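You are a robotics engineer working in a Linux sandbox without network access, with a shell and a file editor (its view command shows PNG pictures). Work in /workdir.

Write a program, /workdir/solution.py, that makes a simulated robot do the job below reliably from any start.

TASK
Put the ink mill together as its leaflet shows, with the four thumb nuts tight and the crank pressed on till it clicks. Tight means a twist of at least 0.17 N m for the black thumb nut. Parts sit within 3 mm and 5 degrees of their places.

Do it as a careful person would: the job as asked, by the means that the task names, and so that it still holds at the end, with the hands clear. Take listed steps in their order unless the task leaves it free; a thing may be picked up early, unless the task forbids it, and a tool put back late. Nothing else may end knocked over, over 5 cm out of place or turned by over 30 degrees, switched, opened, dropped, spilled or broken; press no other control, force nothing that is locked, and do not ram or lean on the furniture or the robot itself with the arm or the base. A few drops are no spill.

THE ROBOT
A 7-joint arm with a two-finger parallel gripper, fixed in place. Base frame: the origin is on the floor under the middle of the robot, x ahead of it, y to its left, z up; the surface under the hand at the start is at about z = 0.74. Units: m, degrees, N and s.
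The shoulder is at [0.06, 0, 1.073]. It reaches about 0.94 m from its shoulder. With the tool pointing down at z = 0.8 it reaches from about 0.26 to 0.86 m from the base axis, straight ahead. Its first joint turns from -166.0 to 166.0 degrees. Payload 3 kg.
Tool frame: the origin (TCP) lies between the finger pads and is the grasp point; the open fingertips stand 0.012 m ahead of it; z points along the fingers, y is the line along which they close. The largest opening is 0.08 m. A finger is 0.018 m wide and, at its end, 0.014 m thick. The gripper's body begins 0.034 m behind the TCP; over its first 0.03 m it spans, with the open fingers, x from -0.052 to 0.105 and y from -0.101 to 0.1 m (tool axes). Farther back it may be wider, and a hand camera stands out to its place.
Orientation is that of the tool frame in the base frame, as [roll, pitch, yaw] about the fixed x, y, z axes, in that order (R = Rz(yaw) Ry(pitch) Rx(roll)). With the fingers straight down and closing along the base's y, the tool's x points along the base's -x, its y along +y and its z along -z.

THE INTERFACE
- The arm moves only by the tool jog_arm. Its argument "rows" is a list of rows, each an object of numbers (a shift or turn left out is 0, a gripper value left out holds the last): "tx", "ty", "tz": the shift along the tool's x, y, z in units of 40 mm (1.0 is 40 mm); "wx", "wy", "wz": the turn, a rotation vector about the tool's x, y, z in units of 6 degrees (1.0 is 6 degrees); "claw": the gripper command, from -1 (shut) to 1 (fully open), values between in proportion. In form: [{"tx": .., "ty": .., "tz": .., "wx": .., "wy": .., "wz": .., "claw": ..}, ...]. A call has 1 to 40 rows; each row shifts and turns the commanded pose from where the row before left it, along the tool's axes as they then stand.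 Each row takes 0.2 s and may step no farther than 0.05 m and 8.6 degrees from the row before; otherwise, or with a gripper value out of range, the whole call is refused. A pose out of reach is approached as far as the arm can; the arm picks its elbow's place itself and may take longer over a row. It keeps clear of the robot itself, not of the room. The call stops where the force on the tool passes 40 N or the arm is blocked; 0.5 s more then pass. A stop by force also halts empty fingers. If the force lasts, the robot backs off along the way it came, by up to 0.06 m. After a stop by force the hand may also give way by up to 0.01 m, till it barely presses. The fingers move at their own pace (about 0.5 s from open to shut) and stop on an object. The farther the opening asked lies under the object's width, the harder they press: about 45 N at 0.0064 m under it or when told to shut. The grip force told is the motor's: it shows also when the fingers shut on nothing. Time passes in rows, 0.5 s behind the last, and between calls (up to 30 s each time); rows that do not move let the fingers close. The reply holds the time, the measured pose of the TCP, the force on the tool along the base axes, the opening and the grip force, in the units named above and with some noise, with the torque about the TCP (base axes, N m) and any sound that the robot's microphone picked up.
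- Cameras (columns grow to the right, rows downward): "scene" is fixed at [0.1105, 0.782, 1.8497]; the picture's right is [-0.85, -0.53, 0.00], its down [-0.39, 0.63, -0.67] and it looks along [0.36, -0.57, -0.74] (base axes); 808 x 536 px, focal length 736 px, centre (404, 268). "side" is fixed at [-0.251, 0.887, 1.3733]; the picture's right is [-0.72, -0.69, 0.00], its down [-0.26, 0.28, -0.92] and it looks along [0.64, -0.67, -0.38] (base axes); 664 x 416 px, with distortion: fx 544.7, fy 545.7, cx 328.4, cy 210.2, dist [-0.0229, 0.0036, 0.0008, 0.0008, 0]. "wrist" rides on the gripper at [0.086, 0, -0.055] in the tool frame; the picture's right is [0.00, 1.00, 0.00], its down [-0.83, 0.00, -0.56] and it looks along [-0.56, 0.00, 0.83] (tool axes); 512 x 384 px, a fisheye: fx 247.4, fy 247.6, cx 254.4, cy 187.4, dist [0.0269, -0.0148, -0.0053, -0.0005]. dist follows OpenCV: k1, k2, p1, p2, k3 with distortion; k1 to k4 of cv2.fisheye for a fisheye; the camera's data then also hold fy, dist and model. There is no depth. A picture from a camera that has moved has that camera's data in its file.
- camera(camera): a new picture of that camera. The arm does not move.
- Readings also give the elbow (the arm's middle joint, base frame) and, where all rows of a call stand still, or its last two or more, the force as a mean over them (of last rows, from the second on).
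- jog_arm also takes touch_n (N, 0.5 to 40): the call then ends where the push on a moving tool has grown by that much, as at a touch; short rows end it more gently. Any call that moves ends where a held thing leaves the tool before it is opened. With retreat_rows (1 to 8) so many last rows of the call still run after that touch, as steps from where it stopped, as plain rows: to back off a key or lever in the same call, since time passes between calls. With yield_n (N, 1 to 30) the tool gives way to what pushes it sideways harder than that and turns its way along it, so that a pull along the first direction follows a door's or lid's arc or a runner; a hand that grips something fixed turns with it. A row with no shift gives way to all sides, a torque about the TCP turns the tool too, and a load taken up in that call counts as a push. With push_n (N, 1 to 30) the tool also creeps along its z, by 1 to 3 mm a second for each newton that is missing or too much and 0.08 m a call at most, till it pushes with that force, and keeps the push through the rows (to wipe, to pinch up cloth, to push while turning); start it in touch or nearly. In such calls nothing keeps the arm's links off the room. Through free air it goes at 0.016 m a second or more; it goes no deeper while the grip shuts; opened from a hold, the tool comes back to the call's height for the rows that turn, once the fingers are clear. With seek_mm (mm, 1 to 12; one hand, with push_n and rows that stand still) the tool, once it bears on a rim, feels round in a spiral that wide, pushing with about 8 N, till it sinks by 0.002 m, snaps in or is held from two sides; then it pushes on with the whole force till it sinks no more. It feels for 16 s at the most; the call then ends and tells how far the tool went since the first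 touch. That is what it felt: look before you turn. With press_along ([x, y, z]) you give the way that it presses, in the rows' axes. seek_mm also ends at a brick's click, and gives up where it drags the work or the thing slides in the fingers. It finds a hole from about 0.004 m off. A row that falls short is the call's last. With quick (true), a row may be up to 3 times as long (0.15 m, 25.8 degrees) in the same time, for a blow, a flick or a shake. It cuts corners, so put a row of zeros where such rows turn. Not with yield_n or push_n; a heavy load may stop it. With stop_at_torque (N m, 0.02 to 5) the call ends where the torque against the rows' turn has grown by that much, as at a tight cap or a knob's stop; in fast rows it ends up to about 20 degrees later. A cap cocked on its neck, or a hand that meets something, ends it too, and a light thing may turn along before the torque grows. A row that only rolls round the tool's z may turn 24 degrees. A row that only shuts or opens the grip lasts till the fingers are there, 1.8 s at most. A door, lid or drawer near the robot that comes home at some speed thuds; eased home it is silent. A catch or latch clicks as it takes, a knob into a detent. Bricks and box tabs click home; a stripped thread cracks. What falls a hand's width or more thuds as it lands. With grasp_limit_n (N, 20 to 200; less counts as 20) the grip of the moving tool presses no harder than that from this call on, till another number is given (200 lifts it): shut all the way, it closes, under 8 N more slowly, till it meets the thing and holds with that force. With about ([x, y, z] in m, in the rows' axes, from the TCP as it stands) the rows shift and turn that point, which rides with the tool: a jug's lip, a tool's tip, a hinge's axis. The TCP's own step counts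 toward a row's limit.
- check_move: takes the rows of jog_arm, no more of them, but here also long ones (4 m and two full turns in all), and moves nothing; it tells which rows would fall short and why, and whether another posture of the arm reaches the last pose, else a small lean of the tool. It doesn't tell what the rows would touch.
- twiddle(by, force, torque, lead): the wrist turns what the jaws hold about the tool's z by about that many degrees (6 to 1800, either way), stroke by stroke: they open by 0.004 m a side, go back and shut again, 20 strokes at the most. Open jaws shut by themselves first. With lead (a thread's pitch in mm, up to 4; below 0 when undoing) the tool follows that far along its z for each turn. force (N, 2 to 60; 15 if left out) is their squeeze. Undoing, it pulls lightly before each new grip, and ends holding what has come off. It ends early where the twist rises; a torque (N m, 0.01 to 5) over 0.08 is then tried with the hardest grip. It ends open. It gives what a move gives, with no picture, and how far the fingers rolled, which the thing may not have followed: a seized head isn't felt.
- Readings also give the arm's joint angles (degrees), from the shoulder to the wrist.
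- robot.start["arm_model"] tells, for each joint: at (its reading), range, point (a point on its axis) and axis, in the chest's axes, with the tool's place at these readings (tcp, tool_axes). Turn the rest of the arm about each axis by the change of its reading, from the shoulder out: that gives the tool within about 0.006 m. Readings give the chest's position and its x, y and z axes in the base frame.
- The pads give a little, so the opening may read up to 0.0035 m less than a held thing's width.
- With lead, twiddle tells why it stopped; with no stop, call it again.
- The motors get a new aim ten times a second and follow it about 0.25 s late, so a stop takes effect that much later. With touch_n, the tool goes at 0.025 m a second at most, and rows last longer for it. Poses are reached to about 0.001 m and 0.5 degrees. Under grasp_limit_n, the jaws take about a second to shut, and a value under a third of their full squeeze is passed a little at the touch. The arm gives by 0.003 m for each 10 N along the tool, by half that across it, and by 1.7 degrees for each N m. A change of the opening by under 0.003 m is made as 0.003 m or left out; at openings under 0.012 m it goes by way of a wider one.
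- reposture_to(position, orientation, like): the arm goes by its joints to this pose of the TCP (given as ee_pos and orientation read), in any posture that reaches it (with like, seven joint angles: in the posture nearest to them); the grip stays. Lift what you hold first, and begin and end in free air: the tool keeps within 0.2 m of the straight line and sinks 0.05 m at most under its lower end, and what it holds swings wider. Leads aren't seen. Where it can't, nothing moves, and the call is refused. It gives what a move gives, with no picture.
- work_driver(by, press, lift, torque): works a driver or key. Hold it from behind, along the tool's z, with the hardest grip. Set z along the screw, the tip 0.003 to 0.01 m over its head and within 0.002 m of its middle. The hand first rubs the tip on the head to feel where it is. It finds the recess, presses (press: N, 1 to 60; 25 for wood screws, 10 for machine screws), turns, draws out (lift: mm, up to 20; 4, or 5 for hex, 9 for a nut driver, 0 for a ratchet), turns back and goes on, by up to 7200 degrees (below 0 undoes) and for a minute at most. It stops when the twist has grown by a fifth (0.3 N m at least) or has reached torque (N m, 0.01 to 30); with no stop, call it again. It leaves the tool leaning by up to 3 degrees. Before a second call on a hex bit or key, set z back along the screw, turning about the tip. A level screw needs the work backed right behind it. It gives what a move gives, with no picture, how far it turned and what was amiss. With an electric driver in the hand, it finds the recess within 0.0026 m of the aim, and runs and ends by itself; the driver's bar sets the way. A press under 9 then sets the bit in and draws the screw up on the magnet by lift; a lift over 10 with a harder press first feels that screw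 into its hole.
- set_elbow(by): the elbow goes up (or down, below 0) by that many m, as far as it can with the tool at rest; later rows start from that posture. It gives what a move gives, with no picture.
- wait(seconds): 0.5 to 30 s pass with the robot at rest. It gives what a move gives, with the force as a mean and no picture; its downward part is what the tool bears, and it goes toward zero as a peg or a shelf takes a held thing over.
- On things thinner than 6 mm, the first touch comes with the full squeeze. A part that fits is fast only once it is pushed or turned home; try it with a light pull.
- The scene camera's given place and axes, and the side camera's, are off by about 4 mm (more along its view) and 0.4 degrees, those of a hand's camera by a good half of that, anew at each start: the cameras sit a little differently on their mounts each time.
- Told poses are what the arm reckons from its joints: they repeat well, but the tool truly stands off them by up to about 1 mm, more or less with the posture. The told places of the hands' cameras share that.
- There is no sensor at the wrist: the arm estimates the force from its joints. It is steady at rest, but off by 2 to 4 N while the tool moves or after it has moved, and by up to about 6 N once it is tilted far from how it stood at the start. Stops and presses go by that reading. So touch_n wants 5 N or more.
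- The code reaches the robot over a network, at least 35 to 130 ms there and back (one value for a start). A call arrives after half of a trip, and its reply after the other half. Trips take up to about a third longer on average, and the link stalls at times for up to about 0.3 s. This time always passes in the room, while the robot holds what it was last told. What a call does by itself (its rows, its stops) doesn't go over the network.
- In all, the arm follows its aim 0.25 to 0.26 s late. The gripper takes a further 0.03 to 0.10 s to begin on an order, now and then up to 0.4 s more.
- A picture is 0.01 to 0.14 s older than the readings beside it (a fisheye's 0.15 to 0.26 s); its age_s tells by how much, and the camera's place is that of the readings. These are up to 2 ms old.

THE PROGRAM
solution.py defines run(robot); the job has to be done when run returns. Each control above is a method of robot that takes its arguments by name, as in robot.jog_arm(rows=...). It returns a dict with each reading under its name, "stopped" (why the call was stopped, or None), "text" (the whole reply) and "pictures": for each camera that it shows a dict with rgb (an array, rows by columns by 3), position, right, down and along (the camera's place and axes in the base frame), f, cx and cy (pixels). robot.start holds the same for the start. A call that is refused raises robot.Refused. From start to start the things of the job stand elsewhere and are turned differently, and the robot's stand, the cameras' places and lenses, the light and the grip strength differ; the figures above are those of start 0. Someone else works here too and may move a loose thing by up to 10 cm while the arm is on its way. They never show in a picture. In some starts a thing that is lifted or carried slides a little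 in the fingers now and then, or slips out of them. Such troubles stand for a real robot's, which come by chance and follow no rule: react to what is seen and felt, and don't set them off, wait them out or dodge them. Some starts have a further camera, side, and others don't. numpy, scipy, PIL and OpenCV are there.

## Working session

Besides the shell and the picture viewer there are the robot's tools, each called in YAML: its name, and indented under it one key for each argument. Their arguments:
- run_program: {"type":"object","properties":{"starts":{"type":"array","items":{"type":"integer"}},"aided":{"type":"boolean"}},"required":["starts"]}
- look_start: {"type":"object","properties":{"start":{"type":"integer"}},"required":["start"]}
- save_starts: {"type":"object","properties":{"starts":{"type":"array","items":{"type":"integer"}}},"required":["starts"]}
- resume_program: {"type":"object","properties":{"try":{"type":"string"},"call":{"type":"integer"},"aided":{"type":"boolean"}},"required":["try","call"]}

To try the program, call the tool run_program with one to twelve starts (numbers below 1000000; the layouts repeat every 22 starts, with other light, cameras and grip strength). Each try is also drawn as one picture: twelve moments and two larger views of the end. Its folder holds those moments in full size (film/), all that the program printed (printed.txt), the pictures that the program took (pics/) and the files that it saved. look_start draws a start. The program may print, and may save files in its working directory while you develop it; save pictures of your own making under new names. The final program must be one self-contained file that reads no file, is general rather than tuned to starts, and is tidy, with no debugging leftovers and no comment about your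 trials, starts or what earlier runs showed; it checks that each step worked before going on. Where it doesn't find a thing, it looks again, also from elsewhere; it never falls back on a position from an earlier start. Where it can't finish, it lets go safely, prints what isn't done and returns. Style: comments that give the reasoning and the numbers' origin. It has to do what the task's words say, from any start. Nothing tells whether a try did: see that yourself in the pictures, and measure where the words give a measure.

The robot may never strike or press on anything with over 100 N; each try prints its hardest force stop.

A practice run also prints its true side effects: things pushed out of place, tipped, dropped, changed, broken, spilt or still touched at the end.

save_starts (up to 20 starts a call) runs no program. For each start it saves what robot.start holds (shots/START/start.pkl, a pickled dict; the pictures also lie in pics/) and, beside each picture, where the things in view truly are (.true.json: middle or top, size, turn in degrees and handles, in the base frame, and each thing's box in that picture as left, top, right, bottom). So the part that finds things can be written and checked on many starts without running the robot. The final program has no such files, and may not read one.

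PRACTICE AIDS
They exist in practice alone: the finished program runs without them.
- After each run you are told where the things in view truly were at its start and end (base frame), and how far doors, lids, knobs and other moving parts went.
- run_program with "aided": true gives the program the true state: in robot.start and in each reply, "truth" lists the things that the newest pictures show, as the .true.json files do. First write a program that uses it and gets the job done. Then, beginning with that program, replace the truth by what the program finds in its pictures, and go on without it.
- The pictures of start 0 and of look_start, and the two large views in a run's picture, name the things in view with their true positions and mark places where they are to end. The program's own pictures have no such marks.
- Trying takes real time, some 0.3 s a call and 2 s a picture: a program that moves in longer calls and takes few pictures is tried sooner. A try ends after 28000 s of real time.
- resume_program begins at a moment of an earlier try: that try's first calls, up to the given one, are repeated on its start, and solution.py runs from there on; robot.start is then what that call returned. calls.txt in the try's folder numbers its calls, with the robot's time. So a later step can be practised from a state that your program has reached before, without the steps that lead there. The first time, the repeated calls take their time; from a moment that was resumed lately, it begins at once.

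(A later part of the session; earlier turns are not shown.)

```bash
cd /workdir/dev && cat rl.py && cat off.py && wc -l p*.py && cat p3_find.py
```

```text
from off import *
import multiprocessing as mp
def drum_ratio(v,T,cover):
    k=ROLLER; eye=apply(inv(T),v.eye); pick=k.painted
    facing=np.sum(unit(eye-k.skin[pick])*k.normals[pick],axis=1); pick=pick[facing>0.4]
    pick=pick[~k.shape.hides(k.skin[pick],eye)]
    world=apply(T,k.skin[pick]); px=v.project(world)
    ok=v.inside(px)&~covered(v,world,[*cover,*v.cover])
    pick,px=pick[ok],px[ok]; c=k.colours[pick]
    if (c=='white').sum()<25 or (c=='brown').sum()<10: return None
    rgb=v.sample(px,v.smooth)
    colour_maps(v); V=v.sample(px,v.hsv)[:,2]
    return np.median(rgb[c=='white'].max(1))/np.median(rgb[c=='brown'].max(1)), np.median(V[c=='white']), np.median(V[c=='brown']), np.linalg.norm(v.eye-T[:3,3])
def one(d):
    r=d.split('/')[-1]
    try: n,calls,*_=_U(open(d+'/state0.pkl','rb')).load(); j=Job.__new__(Job); load_state(j,d+'/state0.pkl')
    except Exception as e: return []
    cs=[c for c in (int(f[-7:-4]) for f in sorted(glob.glob(d+'/c*.pkl'))) if c<=calls][-6:]
    vs=[]
    for c in cs:
        j.arm=type('A',(),dict(width=0.08)); p=pickle.load(open(f'{d}/c{c:03d}.pkl','rb'))
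        if p['rgb'].shape[1]==512: vs.append(j.view(p))
    out=[]
    for p in j.bench.loose():
        if p.kind in(ROLLER,DRIVE) and p.mark>0.3:
            x=[y for y in (drum_ratio(v,p.T,j.bench.cover(p)) for v in vs) if y]
            out.append((r,p.kind.name,p.mark,np.array(x),p.T[:3,3]))
    return out
if __name__=='__main__':
    ds=[d for d in sorted(glob.glob('/workdir/runs/0[23]*_start*')) if os.path.exists(d+'/state0.pkl') and d.split('/')[-1][:3] in('020','022','026','029','030','032','036','038')]
    with mp.Pool(2) as P: R=sum(P.map(one,ds),[])
    pickle.dump(R,open('rl.pkl','wb')); print(len(ds),len(R))
import json,pickle,time,sys,glob,os
exec(''.join(open(f'/workdir/dev/{f}').read() for f in ('p1_geom.py','p2_shapes.py','p3_find.py','p4_arm.py','p5_plan.py','p6_job.py','x_dev.py')))
def note(*a): print('#',*map(_fmt,a))
def sketch(*a): pass
def grid(ims,cols):
    ims=list(ims)
    while len(ims)%cols: ims.append(np.zeros_like(ims[0]))
    return np.vstack([np.hstack(ims[i:i+cols]) for i in range(0,len(ims),cols)])
def show(ims,cols,name='a'): cv2.imwrite(f'/workdir/pics/{name}.png',grid(ims,cols)[...,::-1])
def rundir(r): return glob.glob(f'/workdir/runs/{r}*')[0]
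def job_at(r,n):
    j=Job.__new__(Job); load_state(j,f'{rundir(r)}/state{n}.pkl'); return j
def pic(r,c,j=None,width=None):
    j=j or job_at(r,0)
    if width is None:
        width=0.08
        for l in open(rundir(r)+'/log.txt'):
            if l[0].isdigit() and int(l.split()[0])<c and ' w=' in l: width=float(l.split(' w=')[1].split()[0])
    j.arm=type('A',(),dict(width=width))
    return j.view(pickle.load(open(f'{rundir(r)}/c{c:03d}.pkl','rb')))
def ortho(v,T,hx,hy,s=0.2,gain=1.8,tick=10):
    """plane z=0 of T; picture right=+x, up=+y; mm"""
    g=np.mgrid[-hx:hx:s,hy:-hy:-s].T; P=apply(T,np.dstack([g,0*g[...,0]])*MM)
    im=np.clip(v.sample(v.project(P),v.rgb.astype(np.float32))*gain,0,255).astype(np.uint8).copy()
    for i in range(-int(hx/tick),int(hx/tick)+1):
        u=int(round((hx+i*tick)/s)); cv2.putText(im,str(i*tick),(u-8,10),0,0.33,(255,255,0),1)
        for j in range(-int(hy/tick),int(hy/tick)+1):
            w=int(round((hy-j*tick)/s)); cv2.circle(im,(u,w),1,(255,0,255) if i and j else (255,255,0),-1)
            if i==0: cv2.putText(im,str(j*tick),(0,w+3),0,0.33,(255,255,0),1)
    return im
def close(v,at,half,n=450,gain=1.5,items=(),cover=()):
    c=v.project(np.array(at)); r=half*v.focal[0]/np.linalg.norm(at-v.eye); k=n/2/r
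    M=np.array([[k,0,n/2-k*c[0]],[0,k,n/2-k*c[1]]]); im=np.clip(cv2.warpAffine(v.rgb,M,(n,n),flags=cv2.INTER_CUBIC)*float(gain),0,255).astype(np.uint8)
    for sh,T in items:
        e=Edges(v,sh,T,2,[*v.cover,*cover])
        if not len(e.points): continue
        for p,m,s in zip(v.project(apply(T,e.points))*k+M[:,2],e.misses(T),e.strength):
            cv2.circle(im,(int(p[0]*16),int(p[1]*16)),10,(0,255,255) if abs(m)<1 and s>6 else (255,0,0),-1,cv2.LINE_AA,4)
    return im
KN=dict(dish=DISH,block=BLOCK,white=ROLLER,grey=DRIVE,bar=BAR,nut=NUT,hopper=HOPPER,guard=GUARD)
def truth(i):
    seen={}
    for c in ['scene','wrist','side']:
        for t in json.load(open(f'/workdir/shots/{i}/pics/000_{c}.true.json'))['things']: seen[tuple(t['centre'])]=t
    out=[]
    for t in seen.values():
        k=t['name'].split()[-1]; x,y,z=t['centre']; a=t['yaw']
        if k=='roller':
            k=t['name'].split()[0]
            if k=='white': T=shift(x,y,.7637)@turn(EZ,a+180)@shift(0,-0.0065,0)
            else: T=shift(x,y,.7637)@turn(EZ,a)@shift(0,0.001,0)
        else: T=shift(x,y,.74)@turn(EZ,a+90)
        out.append((KN[k],T))
    return out
fmt=_fmt
   420 p1_geom.py
   170 p2_shapes.py
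   550 p3_find.py
   188 p4_arm.py
   460 p5_plan.py
   595 p6_job.py
   338 p6_old.py
  2721 total


# ---------------------------------------------------------------- finding things

TABLE_Z = 0.74  # by the task, as is the shoulder's place
SHOULDER = np.array([0.06, 0.0, 1.073])

# Hue (degrees), saturation and brightness of each colour, as ranges, after the
# picture has been divided by the colour of the table around it. That takes out
# the light and the camera's cast. The ranges span a part's lit and shaded faces.
COLOURS = {
    "green": ((100, 180), (0.16, 1), (0, 9)),
    "blue": ((205, 240), (0.22, 1), (0.2, 9)),
    "brass": ((31, 62), (0.25, 1), (0.2, 9)),
    "brown": ((10, 32), (0.25, 0.78), (0.15, 1.0)),
    "copper": ((10, 36), (0.48, 1), (0.3, 9)),
    "red": ((-15, 12), (0.35, 1), (0.2, 9)),
    "black": ((-60, 300), (0, 0.25), (0, 0.63)),
    "sheen": ((-60, 300), (0, 0.25), (0, 0.88)),  # black that faces up
    "white": ((-60, 300), (0, 0.18), (1.16, 9)),
    "shiny": ((-60, 300), (0, 0.18), (1.12, 9)),  # steel that faces up
    "steel": ((-60, 300), (0, 0.2), (0, 9)),
    "dull": ((-60, 300), (0, 0.2), (0, 1.3)),
    "table": ((-60, 300), (0, 0.12), (0.62, 1.2)),
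}


def tints(view):
    """Red and blue against green (logarithms) at every fourth pixel.

    With them come the pixels that are plain (greyish and not dark), and those of
    them that lie in the arm's workspace, where the table is sure to be.
    """
    grid, small = view.grid(4), view.smooth[::4, ::4] + 1
    plain = view.inside(grid) & (small.min(2) > 0.55 * small.max(2)) & (small.max(2) > 30)
    off = np.linalg.norm(view.on_level(grid, TABLE_Z)[..., :2] - (0.45, 0), axis=-1)
    near = plain & (off < 0.5)
    return np.log(small[..., ::2] / small[..., 1:2]), plain, near if near.sum() > 500 else plain


def table_tint(view):
    """In a wide view the table has the commonest plain colour: climbs to the peak of the tints."""
    tint, _, near = tints(view)
    peak = np.median(tint[near], axis=0)
    for width in (0.1, 0.06, 0.04):
        weights = np.exp(-0.5 * np.sum((tint[near] - peak) ** 2, axis=1) / width ** 2)
        peak = np.average(tint[near], axis=0, weights=weights + 1e-9)
    return peak


def colour_maps(view):
    """For each colour a map of where it shows in the picture; "open" is what isn't covered."""
    if not hasattr(view, "maps"):
        peak = table_tint(view) if view.tint is None else view.tint
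        tint, plain, near = tints(view)
        grey = np.exp(-0.5 * np.sum((tint - peak) ** 2, axis=2) / 0.04 ** 2) * plain
        grid, green = view.grid(4), view.smooth[::4, ::4, 1] + 1
        light = np.full_like(green, np.median(green[grey * near >= 0.5 * np.max(grey * near)]))
        for width, blur in ((0.35, 16), (0.15, 7)):  # follow the shadows, pass over the things
            w = (grey * np.exp(-0.5 * (np.log(green / light) / width) ** 2)).astype(np.float32)
            light = ((cv2.GaussianBlur(w * green, (0, 0), blur) + 0.01 * light)
                     / (cv2.GaussianBlur(w, (0, 0), blur) + 0.01))
        table = cv2.resize(light, tuple(view.size))[..., None] * np.exp([peak[0], 0, peak[1]])
        hsv = cv2.cvtColor(((view.smooth + 1) / table).astype(np.float32), cv2.COLOR_RGB2HSV)
        hsv[..., 0] = (hsv[..., 0] + 60) % 360 - 60
        view.hsv = hsv  #DEV
        seen = view.inside(view.grid())
        view.maps = {name: (cv2.inRange(hsv, *np.array(box, float).T) > 0) & seen
                     for name, box in COLOURS.items()}
        behind = covered(view, view.eye + view.rays(grid).reshape(-1, 3), view.cover, MM)
        view.maps["open"] = seen & (cv2.resize(np.float32(behind).reshape(grid.shape[:2]),
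                                               tuple(view.size)) == 0)
    return view.maps


def edge_maps(view):
    """For each of eight directions, how steep an edge runs across it near each pixel, 0 to 1."""
    if not hasattr(view, "slopes"):
        gx, gy = (cv2.Sobel(view.smooth, -1, *d, scale=0.125) for d in ((1, 0), (0, 1)))
        view.slopes = []
        for a in np.arange(8) * np.pi / 8:
            along, over = (np.sqrt(((gx * c + gy * s) ** 2).sum(2))
                           for c, s in ((np.cos(a), np.sin(a)), (-np.sin(a), np.cos(a))))
            slope = np.maximum(over - along, 0).astype(np.float32)
            view.slopes.append(cv2.blur(cv2.dilate(slope / (slope + 8), np.ones((3, 3))), (3, 3)))
        view.slopes = np.array(view.slopes)
    return view.slopes


def shows(view, colour, pixels):
    """Whether these pixels have that colour."""
    u, v = np.clip(np.rint(pixels).astype(int), 0, view.size - 1).T
    return colour_maps(view)[colour][v, u]


def blobs(view, colour, cover):
    """Patches of a colour: the area (m^2), points on the table behind it, whether it is cut short.

    The patches are taken a second time without their thin parts, which may
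    join a thing to a shadow or to its neighbour.
    """
    maps, found = colour_maps(view), []
    v, u = np.nonzero(maps[colour] & maps["open"])
    floor = view.on_level(np.c_[u, v], TABLE_Z)
    keep = np.flatnonzero((np.linalg.norm(floor[:, :2] - SHOULDER[:2], axis=1) < 1.05)  # in reach
                          & (unit(floor - view.eye)[:, 2] < -0.55))  # not seen at too flat an angle
    keep = keep[~covered(view, floor[keep], cover, 2 * MM)]
    v, u, floor = v[keep], u[keep], floor[keep]
    area = (np.linalg.norm(floor - view.eye, axis=1) / view.focal[0]) ** 2  # of each pixel
    mask = np.zeros(view.rgb.shape[:2], np.uint8)
    mask[v, u] = 1
    border = cv2.dilate(np.uint8(~maps["open"] | (maps[colour] & (mask == 0))),
                        np.ones((5, 5), np.uint8))[v, u] > 0
    for thin in (3, 11):  # pixels: specks of grain, and bridges
        disc = cv2.getStructuringElement(cv2.MORPH_ELLIPSE, (thin, thin))
        core = cv2.dilate(cv2.morphologyEx(mask, cv2.MORPH_OPEN, disc), np.ones((3, 3), np.uint8))
        label = cv2.connectedComponents(core)[1][v, u]
        for k in np.flatnonzero(np.bincount(label, minlength=1) > 15):
            size, blob = area[label == k].sum(), floor[label == k]
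            if k and not any(np.linalg.norm(blob.mean(0) - b.mean(0)) < 0.004 for _, b, _ in found):
                found.append((size, blob[::len(blob) // 120 + 1],
                              thin > 3 or border[label == k].any()))
    return found


class Kind:
    """One kind of part: its shape, the colours that give it away and the ways it can lie.

    `rests` are turns of the shape, the usual ones first, and `usual` is their
    number; `period` is the turn about the vertical that leaves it looking the
    same. A hold is a place for the TCP, the line of closing and the width there.
    `plain` tells how plainly the part stands out where it usually lies.
    """

    def __init__(self, name, shape, seeds, period, rests=(pose(),), usual=1, holds=(), grain=2.0,
                 plain=1.0):
        self.name, self.shape, self.period = name, shape, period
        self.usual, self.plain = usual, plain
        self.holds = [(np.array(at) * MM, axis, width * MM) for at, axis, width in holds]
        self.skin, self.normals, self.colours = shape.skin(grain * MM)
        self.seeds = {c: (self.skin[self.colours == c].mean(0),  # its middle, its mean outline
                          np.sum(self.colours == c) * (grain * MM) ** 2 / 4) for c in seeds}
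        self.middle, self.radius = shape.middle, shape.radius
        self.centre = self.skin.mean(0)  # near enough its centre of mass
        self.rests = [shift(z=R[2, 3] - apply(pose(R=R[:3, :3]), shape.corners)[:, 2].min())
                      @ pose(R=R[:3, :3]) for R in rests]
        painted = np.flatnonzero([colour is not None for colour in self.colours])
        self.painted = painted[::len(painted) // 500 + 1]
        self.core = (self.skin - 1.5 * MM * self.normals)[self.painted]  # no other thing is there
        self.points = np.r_[shape.skin(4 * MM)[0], shape.corners]  # what the hand may not touch

    def height(self, T):
        """How high over the table the part's lowest point is."""
        return apply(T, self.shape.corners)[:, 2].min() - TABLE_Z

    def on_table(self, T):
        return raised(T, -self.height(T))

    def tilt(self, T):
        """By how many degrees the part lies off its usual rests."""
        return min(angle(T[2, :3], rest[2, :3]) for rest in self.rests[:self.usual])

    def rests_about(self, T, axis):
        """The turns about a level axis after which the part lies still on the table.

        These are the lows of its centre of mass. With each comes how far it
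        could be tipped either way and still fall back. All are in degrees.
        """
        angles = np.arange(-180, 180)
        arms = (self.shape.corners - self.centre) @ T[:3, :3].T
        height = -(np.outer(np.cos(np.radians(angles)), arms[:, 2])
                   + np.outer(np.sin(np.radians(angles)), arms @ cross(EZ, axis))).min(1)
        rising = np.roll(height, -1) > height
        highs = angles[np.roll(rising, 1) & ~rising]
        return [(low, ((low - highs) % 360).min(), ((highs - low) % 360).min())
                for low in angles[rising & ~np.roll(rising, 1)]]

    def likeness(self, view, T, cover=None):
        """The share of the part's visible skin that has the right colour.

        With `cover` given, also tells what share of the skin is in sight at all.
        """
        eye, pick = apply(inv(T), view.eye), self.painted
        facing = np.sum(unit(eye - self.skin[pick]) * self.normals[pick], axis=1)
        pick, facing = pick[facing > 0.2], facing[facing > 0.2]  # the outline's colours are blurred
        if cover is not None:
            own = self.shape.hides(self.skin[pick], eye)
            pick, facing = pick[~own], facing[~own]
        world = apply(T, self.skin[pick])
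        pixels = view.project(world)
        weight = facing * view.inside(pixels) * (
            shows(view, "open", pixels) if cover is None
            else ~covered(view, world, [*cover, *view.cover]))
        right, colours = np.zeros(len(pick)), self.colours[pick]
        up = self.normals[pick] @ T[2, :3] > 0.75  # the light comes from above
< truncated lines 292-378 >
...able(kind, view, T, cover):
    """The share of a band 2 to 6 mm round the part that shows the table."""
    eye, own = apply(inv(T), view.eye), kind.skin[::len(kind.skin) // 150 + 1]
    u, v = across(kind.middle - eye)
    band = np.concatenate([own + 6 * MM * way for way in (u, v, -u, -v)])
    band = apply(T, band[~kind.shape.hides(eye + 2 * (band - eye), eye, 2 * MM)])
    pixels = view.project(band)
    pixels = pixels[view.inside(pixels)]
    pixels = pixels[~covered(view, view.on_level(pixels, TABLE_Z), [*cover, *view.cover], 2 * MM)]
    return (np.sum(shows(view, "dull", pixels)) + 1) / (len(pixels) + 1)


def overlap(kind, T, shape, place, share=0.05):
    """Whether more than that share of a part at T would lie inside another thing."""
    T = inv(place) @ T
    return (np.linalg.norm(apply(T, kind.middle) - shape.middle) < kind.radius + shape.radius
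            and np.mean(shape.depth(apply(T, kind.core)) > 0) > share)


def examine(kind, views, T, cover, reaches=NARROW, spread=ON_TABLE):
    """Fits a part that lies on the table to the views that show it best.

    Gives its pose and a mark from 0 to 1: the share of its edges that are
    seen, times the share of its skin that has the right colour, times the
    share of bare table round it.
    """
    middle = apply(T, kind.middle)
    # Of the four nearest views the best is used, and a second one if it is nearly as good.
    near = [v for v in views if v.inside(v.project(middle), 8)]
    near = sorted(near, key=lambda v: np.linalg.norm(v.eye - middle) / v.focal[0])[:4]
    sight = [kind.likeness(v, T, cover)[1] / np.linalg.norm(v.eye - middle) for v in near]
    best = [near[k] for k in np.argsort(sight)[::-1][:2] if sight[k] > 0.65 * max(sight) > 0]
    if not best:
        return T, 0.0
    # Rounded edges look up to 1.5 mm lower than they are, which a second view notices.
    level, spread = T[2, 3], np.maximum(spread, (0, 0, 0.5 * MM * (len(best) - 1), 0, 0, 0))
    T, support = fit(kind.shape, best, T, spread, reaches, cover)
    if any(overlap(kind, T, shape, place) for shape, place in cover):
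        return T, 0.0
    # A part needs 80 % of bare table round it and 60 % of itself in sight for the full mark.
    shares, seen = np.array([kind.likeness(v, T, cover) for v in best]).T
    shares *= [min(1, 1.25 * on_bare_table(kind, v, T, cover)) for v in best]
    mark = support * np.average(shares, weights=seen + 1e-9) * min(1, 1.7 * seen.max()) / kind.plain
    return raised(T, np.clip(level - T[2, 3], 0, 1.5 * MM)), mark


def examine_fallen(kind, views, T, cover, reaches=NARROW):
    """As `examine`, for a part that may also lean on something.

    More freedom always fits a little better, so that has to win by a fifth.
    """
    flat, mark = examine(kind, views, T, cover, reaches)
    if mark < 0.7:
        propped, other = examine(kind, views, flat, cover, WIDE, PROPPED)
        highest = max(0.025, kind.height(T) + 0.005)  # it may lie on a low thing, such as the base
        if -0.003 < kind.height(propped) < highest and 0.8 * other > mark:
            return propped, 0.8 * other
    return flat, mark


def detect(kinds, views, cover, fallen=False):
    """Parts of these kinds in the views, outside `cover`: (mark, kind, pose), the best first.

    Parts that have `fallen` may lie any way up.
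    """
    patches = []
    for colour in {c for kind in kinds for c in kind.seeds}:
        for view in views:
            for area, blob, cut in blobs(view, colour, cover):
                pixel = np.linalg.norm(blob.mean(0) - view.eye) / view.focal[0]
                patches.append(((cut, pixel), view, colour, area, blob))
    # Whole and sharp patches come first; one that a sure find explains is passed over.
    # A patch may be from a fifth (half hidden) to 2.5 times the part's mean outline.
    found = []
    for _, view, colour, area, blob in sorted(patches, key=lambda p: p[0]):
        sure = [(kind.shape, T) for mark, kind, T in found if mark > SURE]
        if covered(view, blob, sure, 3 * MM).mean() > 0.85:
            continue
        for kind in kinds:
            if colour in kind.seeds and 0.2 < area / kind.seeds[colour][1] < 2.5:
                for rest in kind.rests[:None if fallen else kind.usual]:
                    for T in guesses(kind, view, blob, colour, rest):
                        others = [other for other in sure if not overlap(kind, T, *other)]
                        T, mark = (examine_fallen if fallen else examine)(
                            kind, views, T, [*cover, *others])
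                        found.append((mark, kind, T))
    kept = []
    for mark, kind, T in sorted(found, key=lambda f: -f[0]):
        if mark > FAINT and not any(overlap(kind, T, k.shape, place) for _, k, place in kept):
            kept.append((mark, kind, T))
    return kept


def identify(kind, views, T, cover):
    """Tells from close views how a part lies near T: as thought, end for end, or another way up."""
    middle = apply(T, kind.middle)
    found = [examine_fallen(kind, views, about(middle, turn(EZ, a)) @ T, cover, WIDE)
             for a in (0, 180)]
    found += [(other, mark) for mark, _, other in detect([kind], views, cover, fallen=True)
              if np.linalg.norm(apply(other, kind.middle) - middle) < kind.radius + 0.01]
    note("identify", [(f[1], kind.tilt(f[0])) for f in found])  #DEV
    return max(found, key=lambda f: f[1])


def heights_of(things, centre):
    """A function that tells how high these posed shapes reach at points near a place."""
    heights = np.full((400, 400), TABLE_Z)  # cells of 2 mm

    def cells(points):
        steps = np.rint((points - centre)[..., :2].T / (2 * MM)).astype(int)
        return tuple(np.clip(steps + 200, 0, 399))

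    for shape, T in things:
        skin = apply(T, shape.skin(MM)[0])
        np.maximum.at(heights, cells(skin), skin[:, 2])
    heights = cv2.erode(heights, np.ones((3, 3), np.uint8))  # some play for poses that aren't exact
    return lambda points: heights[cells(points)].T


def detect_on_mill(kind, views, frame, cover):
    """As `detect`, for one part that has fallen onto the mill and may lie at any height and slant.

    Poses are drawn by lot and let down till they touch. Those that cover most of
    the part's colour are then varied, each by itself, and fitted to the edges.
    """
    rng, colour = np.random.default_rng(0), next(iter(kind.seeds))
    height = heights_of([thing for thing in cover if thing[0] is not LEAFLET.shape], frame[:3, 3])
    painted = rng.choice(np.flatnonzero(kind.colours == colour), 80)
    body = np.r_[kind.skin[painted], rng.choice(kind.skin, 60)] - kind.middle

    def let_down(places, turns):
        points = places[:, None] + body @ turns.transpose(0, 2, 1)
        lift = np.max(height(points) - points[..., 2], axis=1)[:, None] * EZ
        spots = points[:, :len(painted)] + lift[:, None]
        right = np.mean([shows(v, colour, v.project(spots)).T for v in views], axis=0)
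        up = np.maximum(turns[:, 2] @ kind.normals[painted].T, 0)
        return np.sum(up * (right - 0.5), axis=1), places + lift, turns

    def turned(n, degrees):
        return Rotation.from_rotvec(rng.normal(size=(n, 3)) * degrees, degrees=True).as_matrix()

    # Over the base and a little beyond, that is some ten poses to each centimetre square and rest.
    n, kept = 30000, 200
    drawn = let_down(frame[:3, 3] + rng.uniform(-0.13, 0.13, (n, 3)),  # half lie level, half aslant
                     turned(n, rng.choice((0, 20), (n, 1))) @ turned(n, 360 * EZ)
                     @ rng.choice(kind.rests, n)[:, :3, :3])
    merits, places, turns = (a[np.argsort(-drawn[0])[:kept]] for a in drawn)
    for size in np.geomspace(8, 1, 250):  # mm and degrees
        drawn = let_down(places + rng.normal(size=(kept, 3)) * size * MM,
                         turned(kept, size) @ turns)
        better = drawn[0] > merits
        merits[better], places[better], turns[better] = (a[better] for a in drawn)
    T, mark = max((examine(kind, views, pose(places[k], turns[k]) @ pose(-kind.middle), cover,
                           (8, *NARROW), PROPPED) for k in np.argsort(-merits)[:60]),
                  key=lambda found: found[1])
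    return [(mark, kind, T)] if mark > SURE else []


def calibrate(pictures, frame, covers):
    """The hand camera's true seat and the frame's pose, from pictures round the frame."""
    # The camera is off by under 3 mm and 0.4 degrees, by the task; the frame stands flat.
    spread = [3 * MM] * 3 + [0.007] * 3 + [0.02, 0.02, 0.3 * MM, 1e-3, 1e-3, 0.1]
    x, views = np.zeros(12), [View(p) for p in pictures]
    for reach in (16, 10, 6, 4, 3, 2, 2):
        for v in views:
            v.T = v.told @ motion(x[:6])
        edges = [Edges(v, FRAME.shape, frame @ motion(x[6:]), reach, cover)
                 for v, cover in zip(views, covers)]

        def misses(y):
            return np.concatenate([e.misses(frame @ motion(y[6:]), e.view.told @ motion(y[:6]))
                                   for e in edges])

        x = solve(misses, np.concatenate([e.weight for e in edges]), x, spread, 0.45 * reach)
    frame = frame @ motion(x[6:])
    return motion(x[:6]), frame, np.mean([e.support(frame) for e in edges])


def find_leaflet(views, frame):
    """The leaflet stands by the frame and faces the robot; its rim is brighter than all round it.

    Its print has edges too, so the likeliest places are all fitted. Gives the best, as `fit` does.
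    """
    rim, way = LEAFLET.shape.points[::4], LEAFLET.shape.tangents[::4]
    inward = 0.012 * unit(np.cross(way, np.cross(rim.mean(0) - rim, way)))
    places = np.mgrid[-0.4:0.41:0.02, -0.4:0.41:0.02, 0:1].reshape(3, -1).T + frame[:3, 3]
    yaws = heading(frame[:3, 3] - SHOULDER) + np.arange(-60, 61, 5)
    merits = np.zeros((len(places), len(yaws)))
    for view in views:
        light = np.log(cv2.GaussianBlur(view.smooth.mean(2), (0, 0), 1.5) + 5)
        light[~colour_maps(view)["open"] | colour_maps(view)["green"]] = np.nan
        for k, yaw in enumerate(yaws):
            outer, inner = (view.project(apply(turn(EZ, yaw), rim + j * inward) + places[:, None])
                            for j in SIDES)
            brighter = view.sample(inner, light) - view.sample(outer, light)
            merits[:, k] += np.nansum(np.tanh(5 * brighter), axis=1)  # a fifth brighter is plenty
    return max((fit(LEAFLET.shape, views, pose(places[k]) @ turn(EZ, yaws[merits[k].argmax()]),
                    ON_TABLE, (20, *WIDE), [(FRAME.shape, frame)])
                for k in np.argsort(-merits.max(1))[:50]), key=lambda found: found[1])


def table_edges(views, table, frame, cover):
    """Poses on those edges of the table that are in sight, each with its x axis pointing outward.

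    The frame is screwed down square to the table. An edge is a line where the
    `table`'s tint ends, not only here and there as at a thing, but all along.
    """
    grid, edges = np.mgrid[0.25:0.8:0.005, -0.4:0.4:0.01, 0:1].T[0], []
    for axes in (frame @ turn(EZ, yaw) for yaw in range(0, 360, 90)):
        points = apply(axes, grid)
        lines, ends = np.zeros((2, grid.shape[1] - 4))
        for view in views:
            pixels = view.project(points)
            hidden = covered(view, points.reshape(-1, 3), [*cover, *view.cover], 5 * MM)
            seen = (view.inside(pixels) & ~hidden.reshape(grid.shape[:2])
                    & (unit(points - view.eye)[..., 2] < -0.35))  # not at too flat an angle
            colour = np.log(np.maximum(view.sample(pixels), 0) + 1)
            tint = colour[..., ::2] - colour[..., 1:2]
            bare = (seen[:, :-4] & seen[:, 4:]
                    & (np.linalg.norm(tint[:, :-4] - table, axis=2) < 0.05))
            # Over 2 cm the table's own tint changes by under 4 %, its brightness by under 20 %.
            change = (np.linalg.norm(tint[:, 4:] - tint[:, :-4], axis=2) / 0.04
                      + np.abs(colour[:, 4:, 1] - colour[:, :-4, 1]) / 0.2)
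            lines, ends = lines + bare.sum(0), ends + (bare & (change > 1)).sum(0)
        shares = ends / (lines + 3)
        if shares.max() > 0.8:
            edges.append(axes @ shift(grid[0, shares.argmax() + 2, 0]))
    return edges


def round_holds(z, width):
    """Holds all round a part's upright axis."""
    return [((0, 0, z), turn(EZ, a)[:3, 0], width) for a in range(0, 180, 30)]


ON_SIDE, ON_END, UPSIDE_DOWN = turn(EX, 90), turn(EY, 90), turn(EX, 180)
ON_RACK, ON_ARM = shift(z=5.3 * MM), shift(z=-2.4 * MM)  # the crank lies on its arm, not its hub
LEAFLET = Kind("leaflet", leaflet_shape(), [], 360, grain=10)
FRAME = Kind("frame", frame_shape(), ["green"], 360, grain=4)

# The heights of the holds keep the fingertips (12 mm beyond the TCP) above
# what lies round the part in the mill: ribs, collars, the cap bars. The later
# holds are for parts that are hemmed in or have fallen over.
DISH = Kind("dish", dish_shape(), ["blue"], 180, holds=[
    ((0, 0, 20.5), EX, 54), *[((0, k * 38.3, 18), EY, 2.5) for k in SIDES],
    *[((k * 25.6, 0, 18), EX, 2.5) for k in SIDES]])
BLOCK = Kind("bearing block", block_shape(), ["brass"], 180, (pose(), ON_SIDE, ON_END, UPSIDE_DOWN),
             holds=[((0, 0, 15), EY, 14.8), ((0, 0, 14), EX, 25.8)], grain=1.5)
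# The rollers lie on a wooden rack, and the drive roller is as grey as the table.
ROLLER = Kind("white roller", roller_shape(False), ["white"], 360, (ON_RACK, pose()), plain=0.9,
              holds=[((0, 4, 4), EX, 36.4), ((0, 0, 21.5), EY, 55)])
DRIVE = Kind("drive roller", roller_shape(True), ["brown"], 360, (ON_RACK, pose()), plain=0.8,
             holds=[((0, 0, 21.5), EY, 55), ((0, 4, 4), EX, 36.4)])
BAR = Kind("cap bar", bar_shape(), ["shiny"], 180, (pose(), ON_SIDE), holds=[
    ((0, 0, 15.5), EY, 14), *[((k * 42, 0, 14), EY, 14) for k in SIDES],
    *[((0, 0, z), EX, 41.6) for z in (25.5, 21)], ((0, 0, 6), EZ, 12)])
NUT = Kind("thumb nut", nut_shape(), ["black", "brass"], 0,
           (pose(), UPSIDE_DOWN, ON_SIDE, turn(EX, 46.5)),
           holds=[*round_holds(14.5, 23.4), ((0, 0, 8), EZ, 16)])
HOPPER = Kind("hopper", hopper_shape(), ["copper"], 180, (pose(), turn(EY, 68), UPSIDE_DOWN),
              holds=round_holds(33, 44) + [((0, k * 45, 12), EX, 26) for k in SIDES])
GUARD = Kind("guard", guard_shape(), ["red"], 360, (pose(), ON_SIDE, inv(ON_SIDE)), grain=3, holds=[
    ((0, 0, 75), EY, 15.8), *[((k * 62, 0, 70), EY, 15.8) for k in SIDES],
    *[((k * 66.2, 0, z), EX, 13.4) for k in SIDES for z in (10, 50)]])
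CRANK = Kind("crank", crank_shape(), ["brown"], 360,
             (ON_ARM @ ON_END, ON_ARM @ inv(ON_END), inv(ON_SIDE)), usual=2, holds=[
                 ((0, -17, 0), EZ, 17.8), ((0, -19.5, 0), EZ, 17.8), ((0, -25, -39.6), EZ, 14.5),
                 ((0, -3, -24), EY, 5.5), ((0, -14, 0), EX, 17.8)])
WANTED = {DISH: 1, BLOCK: 6, ROLLER: 2, DRIVE: 1, BAR: 2, NUT: 4, HOPPER: 1, GUARD: 1, CRANK: 1}
```

```bash
cd /workdir/dev && sed -n 160,262p p3_find.py; grep -n "def roller_shape" -A32 p2_shapes.py; cat x_dev.py
```

```text
        """By how many degrees the part lies off its usual rests."""
        return min(angle(T[2, :3], rest[2, :3]) for rest in self.rests[:self.usual])

    def rests_about(self, T, axis):
        """The turns about a level axis after which the part lies still on the table.

        These are the lows of its centre of mass. With each comes how far it
        could be tipped either way and still fall back. All are in degrees.
        """
        angles = np.arange(-180, 180)
        arms = (self.shape.corners - self.centre) @ T[:3, :3].T
        height = -(np.outer(np.cos(np.radians(angles)), arms[:, 2])
                   + np.outer(np.sin(np.radians(angles)), arms @ cross(EZ, axis))).min(1)
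        rising = np.roll(height, -1) > height
        highs = angles[np.roll(rising, 1) & ~rising]
        return [(low, ((low - highs) % 360).min(), ((highs - low) % 360).min())
                for low in angles[rising & ~np.roll(rising, 1)]]

    def likeness(self, view, T, cover=None):
        """The share of the part's visible skin that has the right colour.

        With `cover` given, also tells what share of the skin is in sight at all.
        """
        eye, pick = apply(inv(T), view.eye), self.painted
        facing = np.sum(unit(eye - self.skin[pick]) * self.normals[pick], axis=1)
        pick, facing = pick[facing > 0.2], facing[facing > 0.2]  # the outline's colours are blurred
        if cover is not None:
            own = self.shape.hides(self.skin[pick], eye)
            pick, facing = pick[~own], facing[~own]
        world = apply(T, self.skin[pick])
        pixels = view.project(world)
        weight = facing * view.inside(pixels) * (
            shows(view, "open", pixels) if cover is None
            else ~covered(view, world, [*cover, *view.cover]))
        right, colours = np.zeros(len(pick)), self.colours[pick]
        up = self.normals[pick] @ T[2, :3] > 0.75  # the light comes from above
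        colours[((colours == "shiny") | (colours == "white")) & ~up] = "steel"
        colours[(colours == "black") & up] = "sheen"
        for colour in set(colours):
            right[colours == colour] = shows(view, colour, pixels[colours == colour])
        share = weight @ right / max(weight.sum(), 1e-9)
        return share if cover is None else (share, weight.sum() / max(facing.sum(), 1e-9))


# A find's mark is a product of three shares (see `examine`): over SURE each is
# about 0.8 or more; under LIKELY, 0.7 each, it is taken for a brush or a shadow.
# Under FAINT, 0.6 each, even a part that is expected there is taken to be gone.
SURE, LIKELY, FAINT = 0.55, 0.33, 0.2

# How far a thing may be from where it is expected: along x, y, z (m) and about them (rad).
ON_TABLE = (0.02, 0.02, 1e-6, 1e-6, 1e-6, 0.5)
PROPPED = (0.01, 0.01, 0.01, 0.2, 0.2, 0.3)  # it has fallen against another thing
NARROW, WIDE = (5, 3, 2), (14, 8, 4, 2, 2)  # how many pixels away edges are sought, round by round


def fit(shape, views, T, spread=ON_TABLE, reaches=NARROW, cover=(), axes=None):
    """Moves a shape till its edges meet those in the views.

    `spread` tells how far it may well lie from T, along and about `axes`: by
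    default the base's axes, through the shape's middle. Gives the pose and
    the share of its edges that were seen.
    """
    if axes is None:
        axes = pose(apply(T, shape.corners.mean(0)))
    rest, x = inv(axes) @ T, np.zeros(6)
    for reach in reaches:
        edges = [Edges(v, shape, axes @ motion(x) @ rest, reach, [*cover, *v.cover]) for v in views]

        def misses(y):
            return np.concatenate([e.misses(axes @ motion(y) @ rest) for e in edges])

        x = solve(misses, np.concatenate([e.weight for e in edges]), x, spread, 0.45 * reach)
    T = axes @ motion(x) @ rest
    return T, np.average([e.support(T) for e in edges],
                         weights=[len(e.points) + 1e-9 for e in edges])


def guesses(kind, view, blob, colour, rest):
    """Poses of a part, resting that way, that would explain a blob; the best first.

    The part is turned about the blob's middle in steps that move its ends by 8 mm,
    well within the reach of a fit. The three best turns are then shifted uphill.
    """
    anchor = apply(rest, kind.seeds[colour][0])
    middle = blob.mean(0) + anchor[2] / (view.eye[2] - TABLE_Z) * (view.eye - blob.mean(0))

    def posed(x):
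        return (shift(*middle[:2], TABLE_Z) @ turn(EZ, x[2])
                @ shift(x[0] - anchor[0], x[1] - anchor[1]) @ rest)

    @functools.lru_cache(maxsize=None)
    def outline(yaw):
        eye = apply(inv(posed((0, 0, yaw))), view.eye)
        points, tangents = (a[::len(a) // 150 + 1] for a in kind.shape.outline(eye))
        return np.array([points, points + MM * tangents])

    def merit(x):
        T = posed(x)
        at, beyond = view.project(apply(T, outline(round(x[2], -1))))
        way = np.rint(np.arctan2(*(beyond - at).T[::-1]) * 8 / np.pi).astype(int) % 8
        u, v = np.clip(np.rint(at).astype(int), 0, view.size - 1).T
        return (edge_maps(view)[way, v, u].mean() * kind.likeness(view, T)
                * covered(view, blob, [(kind.shape, T)], 1.5 * MM).mean())
70:def roller_shape(drive):
71-    """Drum, gear, axle and collars; the drive roller also has a stub for the crank."""
72-    s = Shape(1.5, "dull" if drive else "white")
73-    s.rod((0, -27.5, 0), (0, 27.5, 0), 18.2)
74-    s.colour = "brown"
75-    s.rod((0, 72.2, 0), (0, 80.2, 0), 18.4)
76-    s.colour = None
77-    s.rod((0, -68, 0), (0, 72.2, 0), 4.9, rims=(0,))
78-    for k in SIDES:
79-        s.rod((0, k * 42.1, 0), (0, k * 44.6, 0), 8)
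80-    if drive:
81-        s.rod((0, -83, 0), (0, -68, 0), 3.8, rims=(0,))
82-    return s.done()
83-
84-
85-def bar_shape():
86-    """A bar with two holes for the studs and two pins for the hopper."""
87-    s = Shape(2.0, "shiny")
88-    s.box((-75, 75), (-6.8, 6.8), (0, BAR_HEIGHT + 0.2))
89-    s.colour, s.spacing = None, 0.7 * MM  # only the pins and the holes tell which side is up
90-    for k in SIDES:
91-        s.arc((k * STUD_X, 0, BAR_HEIGHT + 0.2), EX, EY, 3.45)
92-        s.rod((k * PITCH / 2, 0, BAR_HEIGHT), (k * PITCH / 2, 0, 22), 2.3, rims=(0,))
93-    return s.done()
94-
95-
96-def nut_shape():
97-    """A knurled head on a brass boss."""
98-    s = Shape(1.0, "black")
99-    s.rod((0, 0, NUT_BOSS), (0, 0, 16), 11.7)
100-    s.arc((0, 0, 16), EX, EY, 3.3)
101-    s.colour = "brass"
102-    s.rod((0, 0, 0), (0, 0, NUT_BOSS), 6, rims=(0,))


import pickle,time,os,sys
np.set_printoptions(precision=2,suppress=True,linewidth=170)
_S=dict(calls=0,pic=0,f=None)
def _w(s):
    if _S['f'] is None: _S['f']=open('log.txt','w')
    _S['f'].write(s+'\n'); _S['f'].flush()
def _fmt(a):
    if isinstance(a,np.ndarray) and a.shape==(6,) and abs(a).max()<3.2: return '['+' '.join(f'{x:.1f}' for x in a[:3]*1000)+' | '+' '.join(f'{x:.1f}' for x in np.degrees(a[3:]))+']'
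    if isinstance(a,np.ndarray): return '['+' '.join(f'{x:.3g}' for x in a.ravel())+']'
    if isinstance(a,(float,np.floating)): return f'{a:.3g}'
    if isinstance(a,(tuple,list)): return '('+' '.join(map(_fmt,a))+')'
    return str(a)
def note(*a): _w('# '+' '.join(map(_fmt,a)))
def sketch(tag,v,items,cover=()):
    sc=2; im=np.clip(cv2.resize(v.rgb,None,fx=sc,fy=sc,interpolation=cv2.INTER_CUBIC)*1.3,0,255).astype(np.uint8)
    for k,(sh,T) in enumerate(items):
        e=Edges(v,sh,T,2,[*v.cover,*cover,*items[:k]])
        if not len(e.points): continue
        for p,m,s in zip((v.project(apply(T,e.points))+0.5)*sc-0.5,e.misses(T),e.strength):
            cv2.circle(im,(int(p[0]*16),int(p[1]*16)),8,(0,255,255) if abs(m)<1 and s>6 else (255,0,0),-1,cv2.LINE_AA,4)
    name=f"s{_S['calls']:03d}{tag}"
    cv2.imwrite(name+'.jpg',im[...,::-1]); _w('# picture '+name)
class Logged:
    def __init__(s,r): s.r=r; s.start=r.start; s.Refused=r.Refused
    def __getattr__(s,n):
        def f(**k):
            rep=getattr(s.r,n)(**k); _S['calls']+=1
            kk={a:(len(b) if a=='rows' else b) for a,b in k.items()}
            if n=='camera':
                _w(f"{_S['calls']} camera"); pickle.dump(rep['pictures'][k['camera']],open(f"c{_S['calls']:03d}.pkl",'wb'))
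            elif 'ee_pos' in rep:
                extra=[l for l in rep['text'].split('\n') if l.split(':')[0] not in ('t','ee_pos','orientation','contact_force','wrist_torque','width','finger_force','joint angles','elbow','chest position','chest axes',"joints allow a turn about the tool's z of")]
                _w(f"{_S['calls']} {n} {_fmt(list(kk.items()))} t={rep['t']} p={rep['ee_pos']} F={rep['contact_force']} M={rep['wrist_torque']} w={rep['width']} g={rep['finger_force']} e={np.linalg.norm(rep['elbow']-posture(pose(rep['ee_pos'],Rotation.from_euler('xyz',rep['orientation'],degrees=True).as_matrix()))[0]):.2f} q={[round(x) for x in rep['joint angles']]} {' / '.join(extra)}")
            else: _w(f"{_S['calls']} {n} {rep['text']}")
            return rep
        return f
_K={k.name:k for k in [*WANTED,FRAME,LEAFLET]}
class _P(pickle.Pickler):
    def persistent_id(s,o): return o.name if isinstance(o,Kind) else None
class _U(pickle.Unpickler):
    def persistent_load(s,n): return _K[n]
def store(job,n):
    b=job.bench; note('======== step',n,'call',_S['calls'],'cpu',time.process_time())
    d={k:v for k,v in vars(job).items() if k not in('robot','arm','bench','seats','hold','held','put_in')}
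    bb={k:v for k,v in vars(b).items() if k not in('parts','frame','leaflet')}
    _P(open(f'state{n}.pkl','wb')).dump((n,_S['calls'],d,bb,[vars(p) for p in b.parts]))
def load_state(job,path):
    n,calls,d,bb,parts=_U(open(path,'rb')).load()
    vars(job).update(d); job.bench=b=Bench.__new__(Bench); b.edges=[]; vars(b).update(bb); b.parts=[Part(**p) for p in parts]; b.frame=b.parts[0]; b.leaflet=b.parts[1]; job.hold=None; job.tint=d.get('tint')
    return n,calls
def restore(job,steps):
    if job.robot.start['t']<0.5 or not RESUME: return False
    n,_S['calls']=load_state(job,RESUME)
    del steps[:n]
    return True
def experiment(job,steps): return False
```

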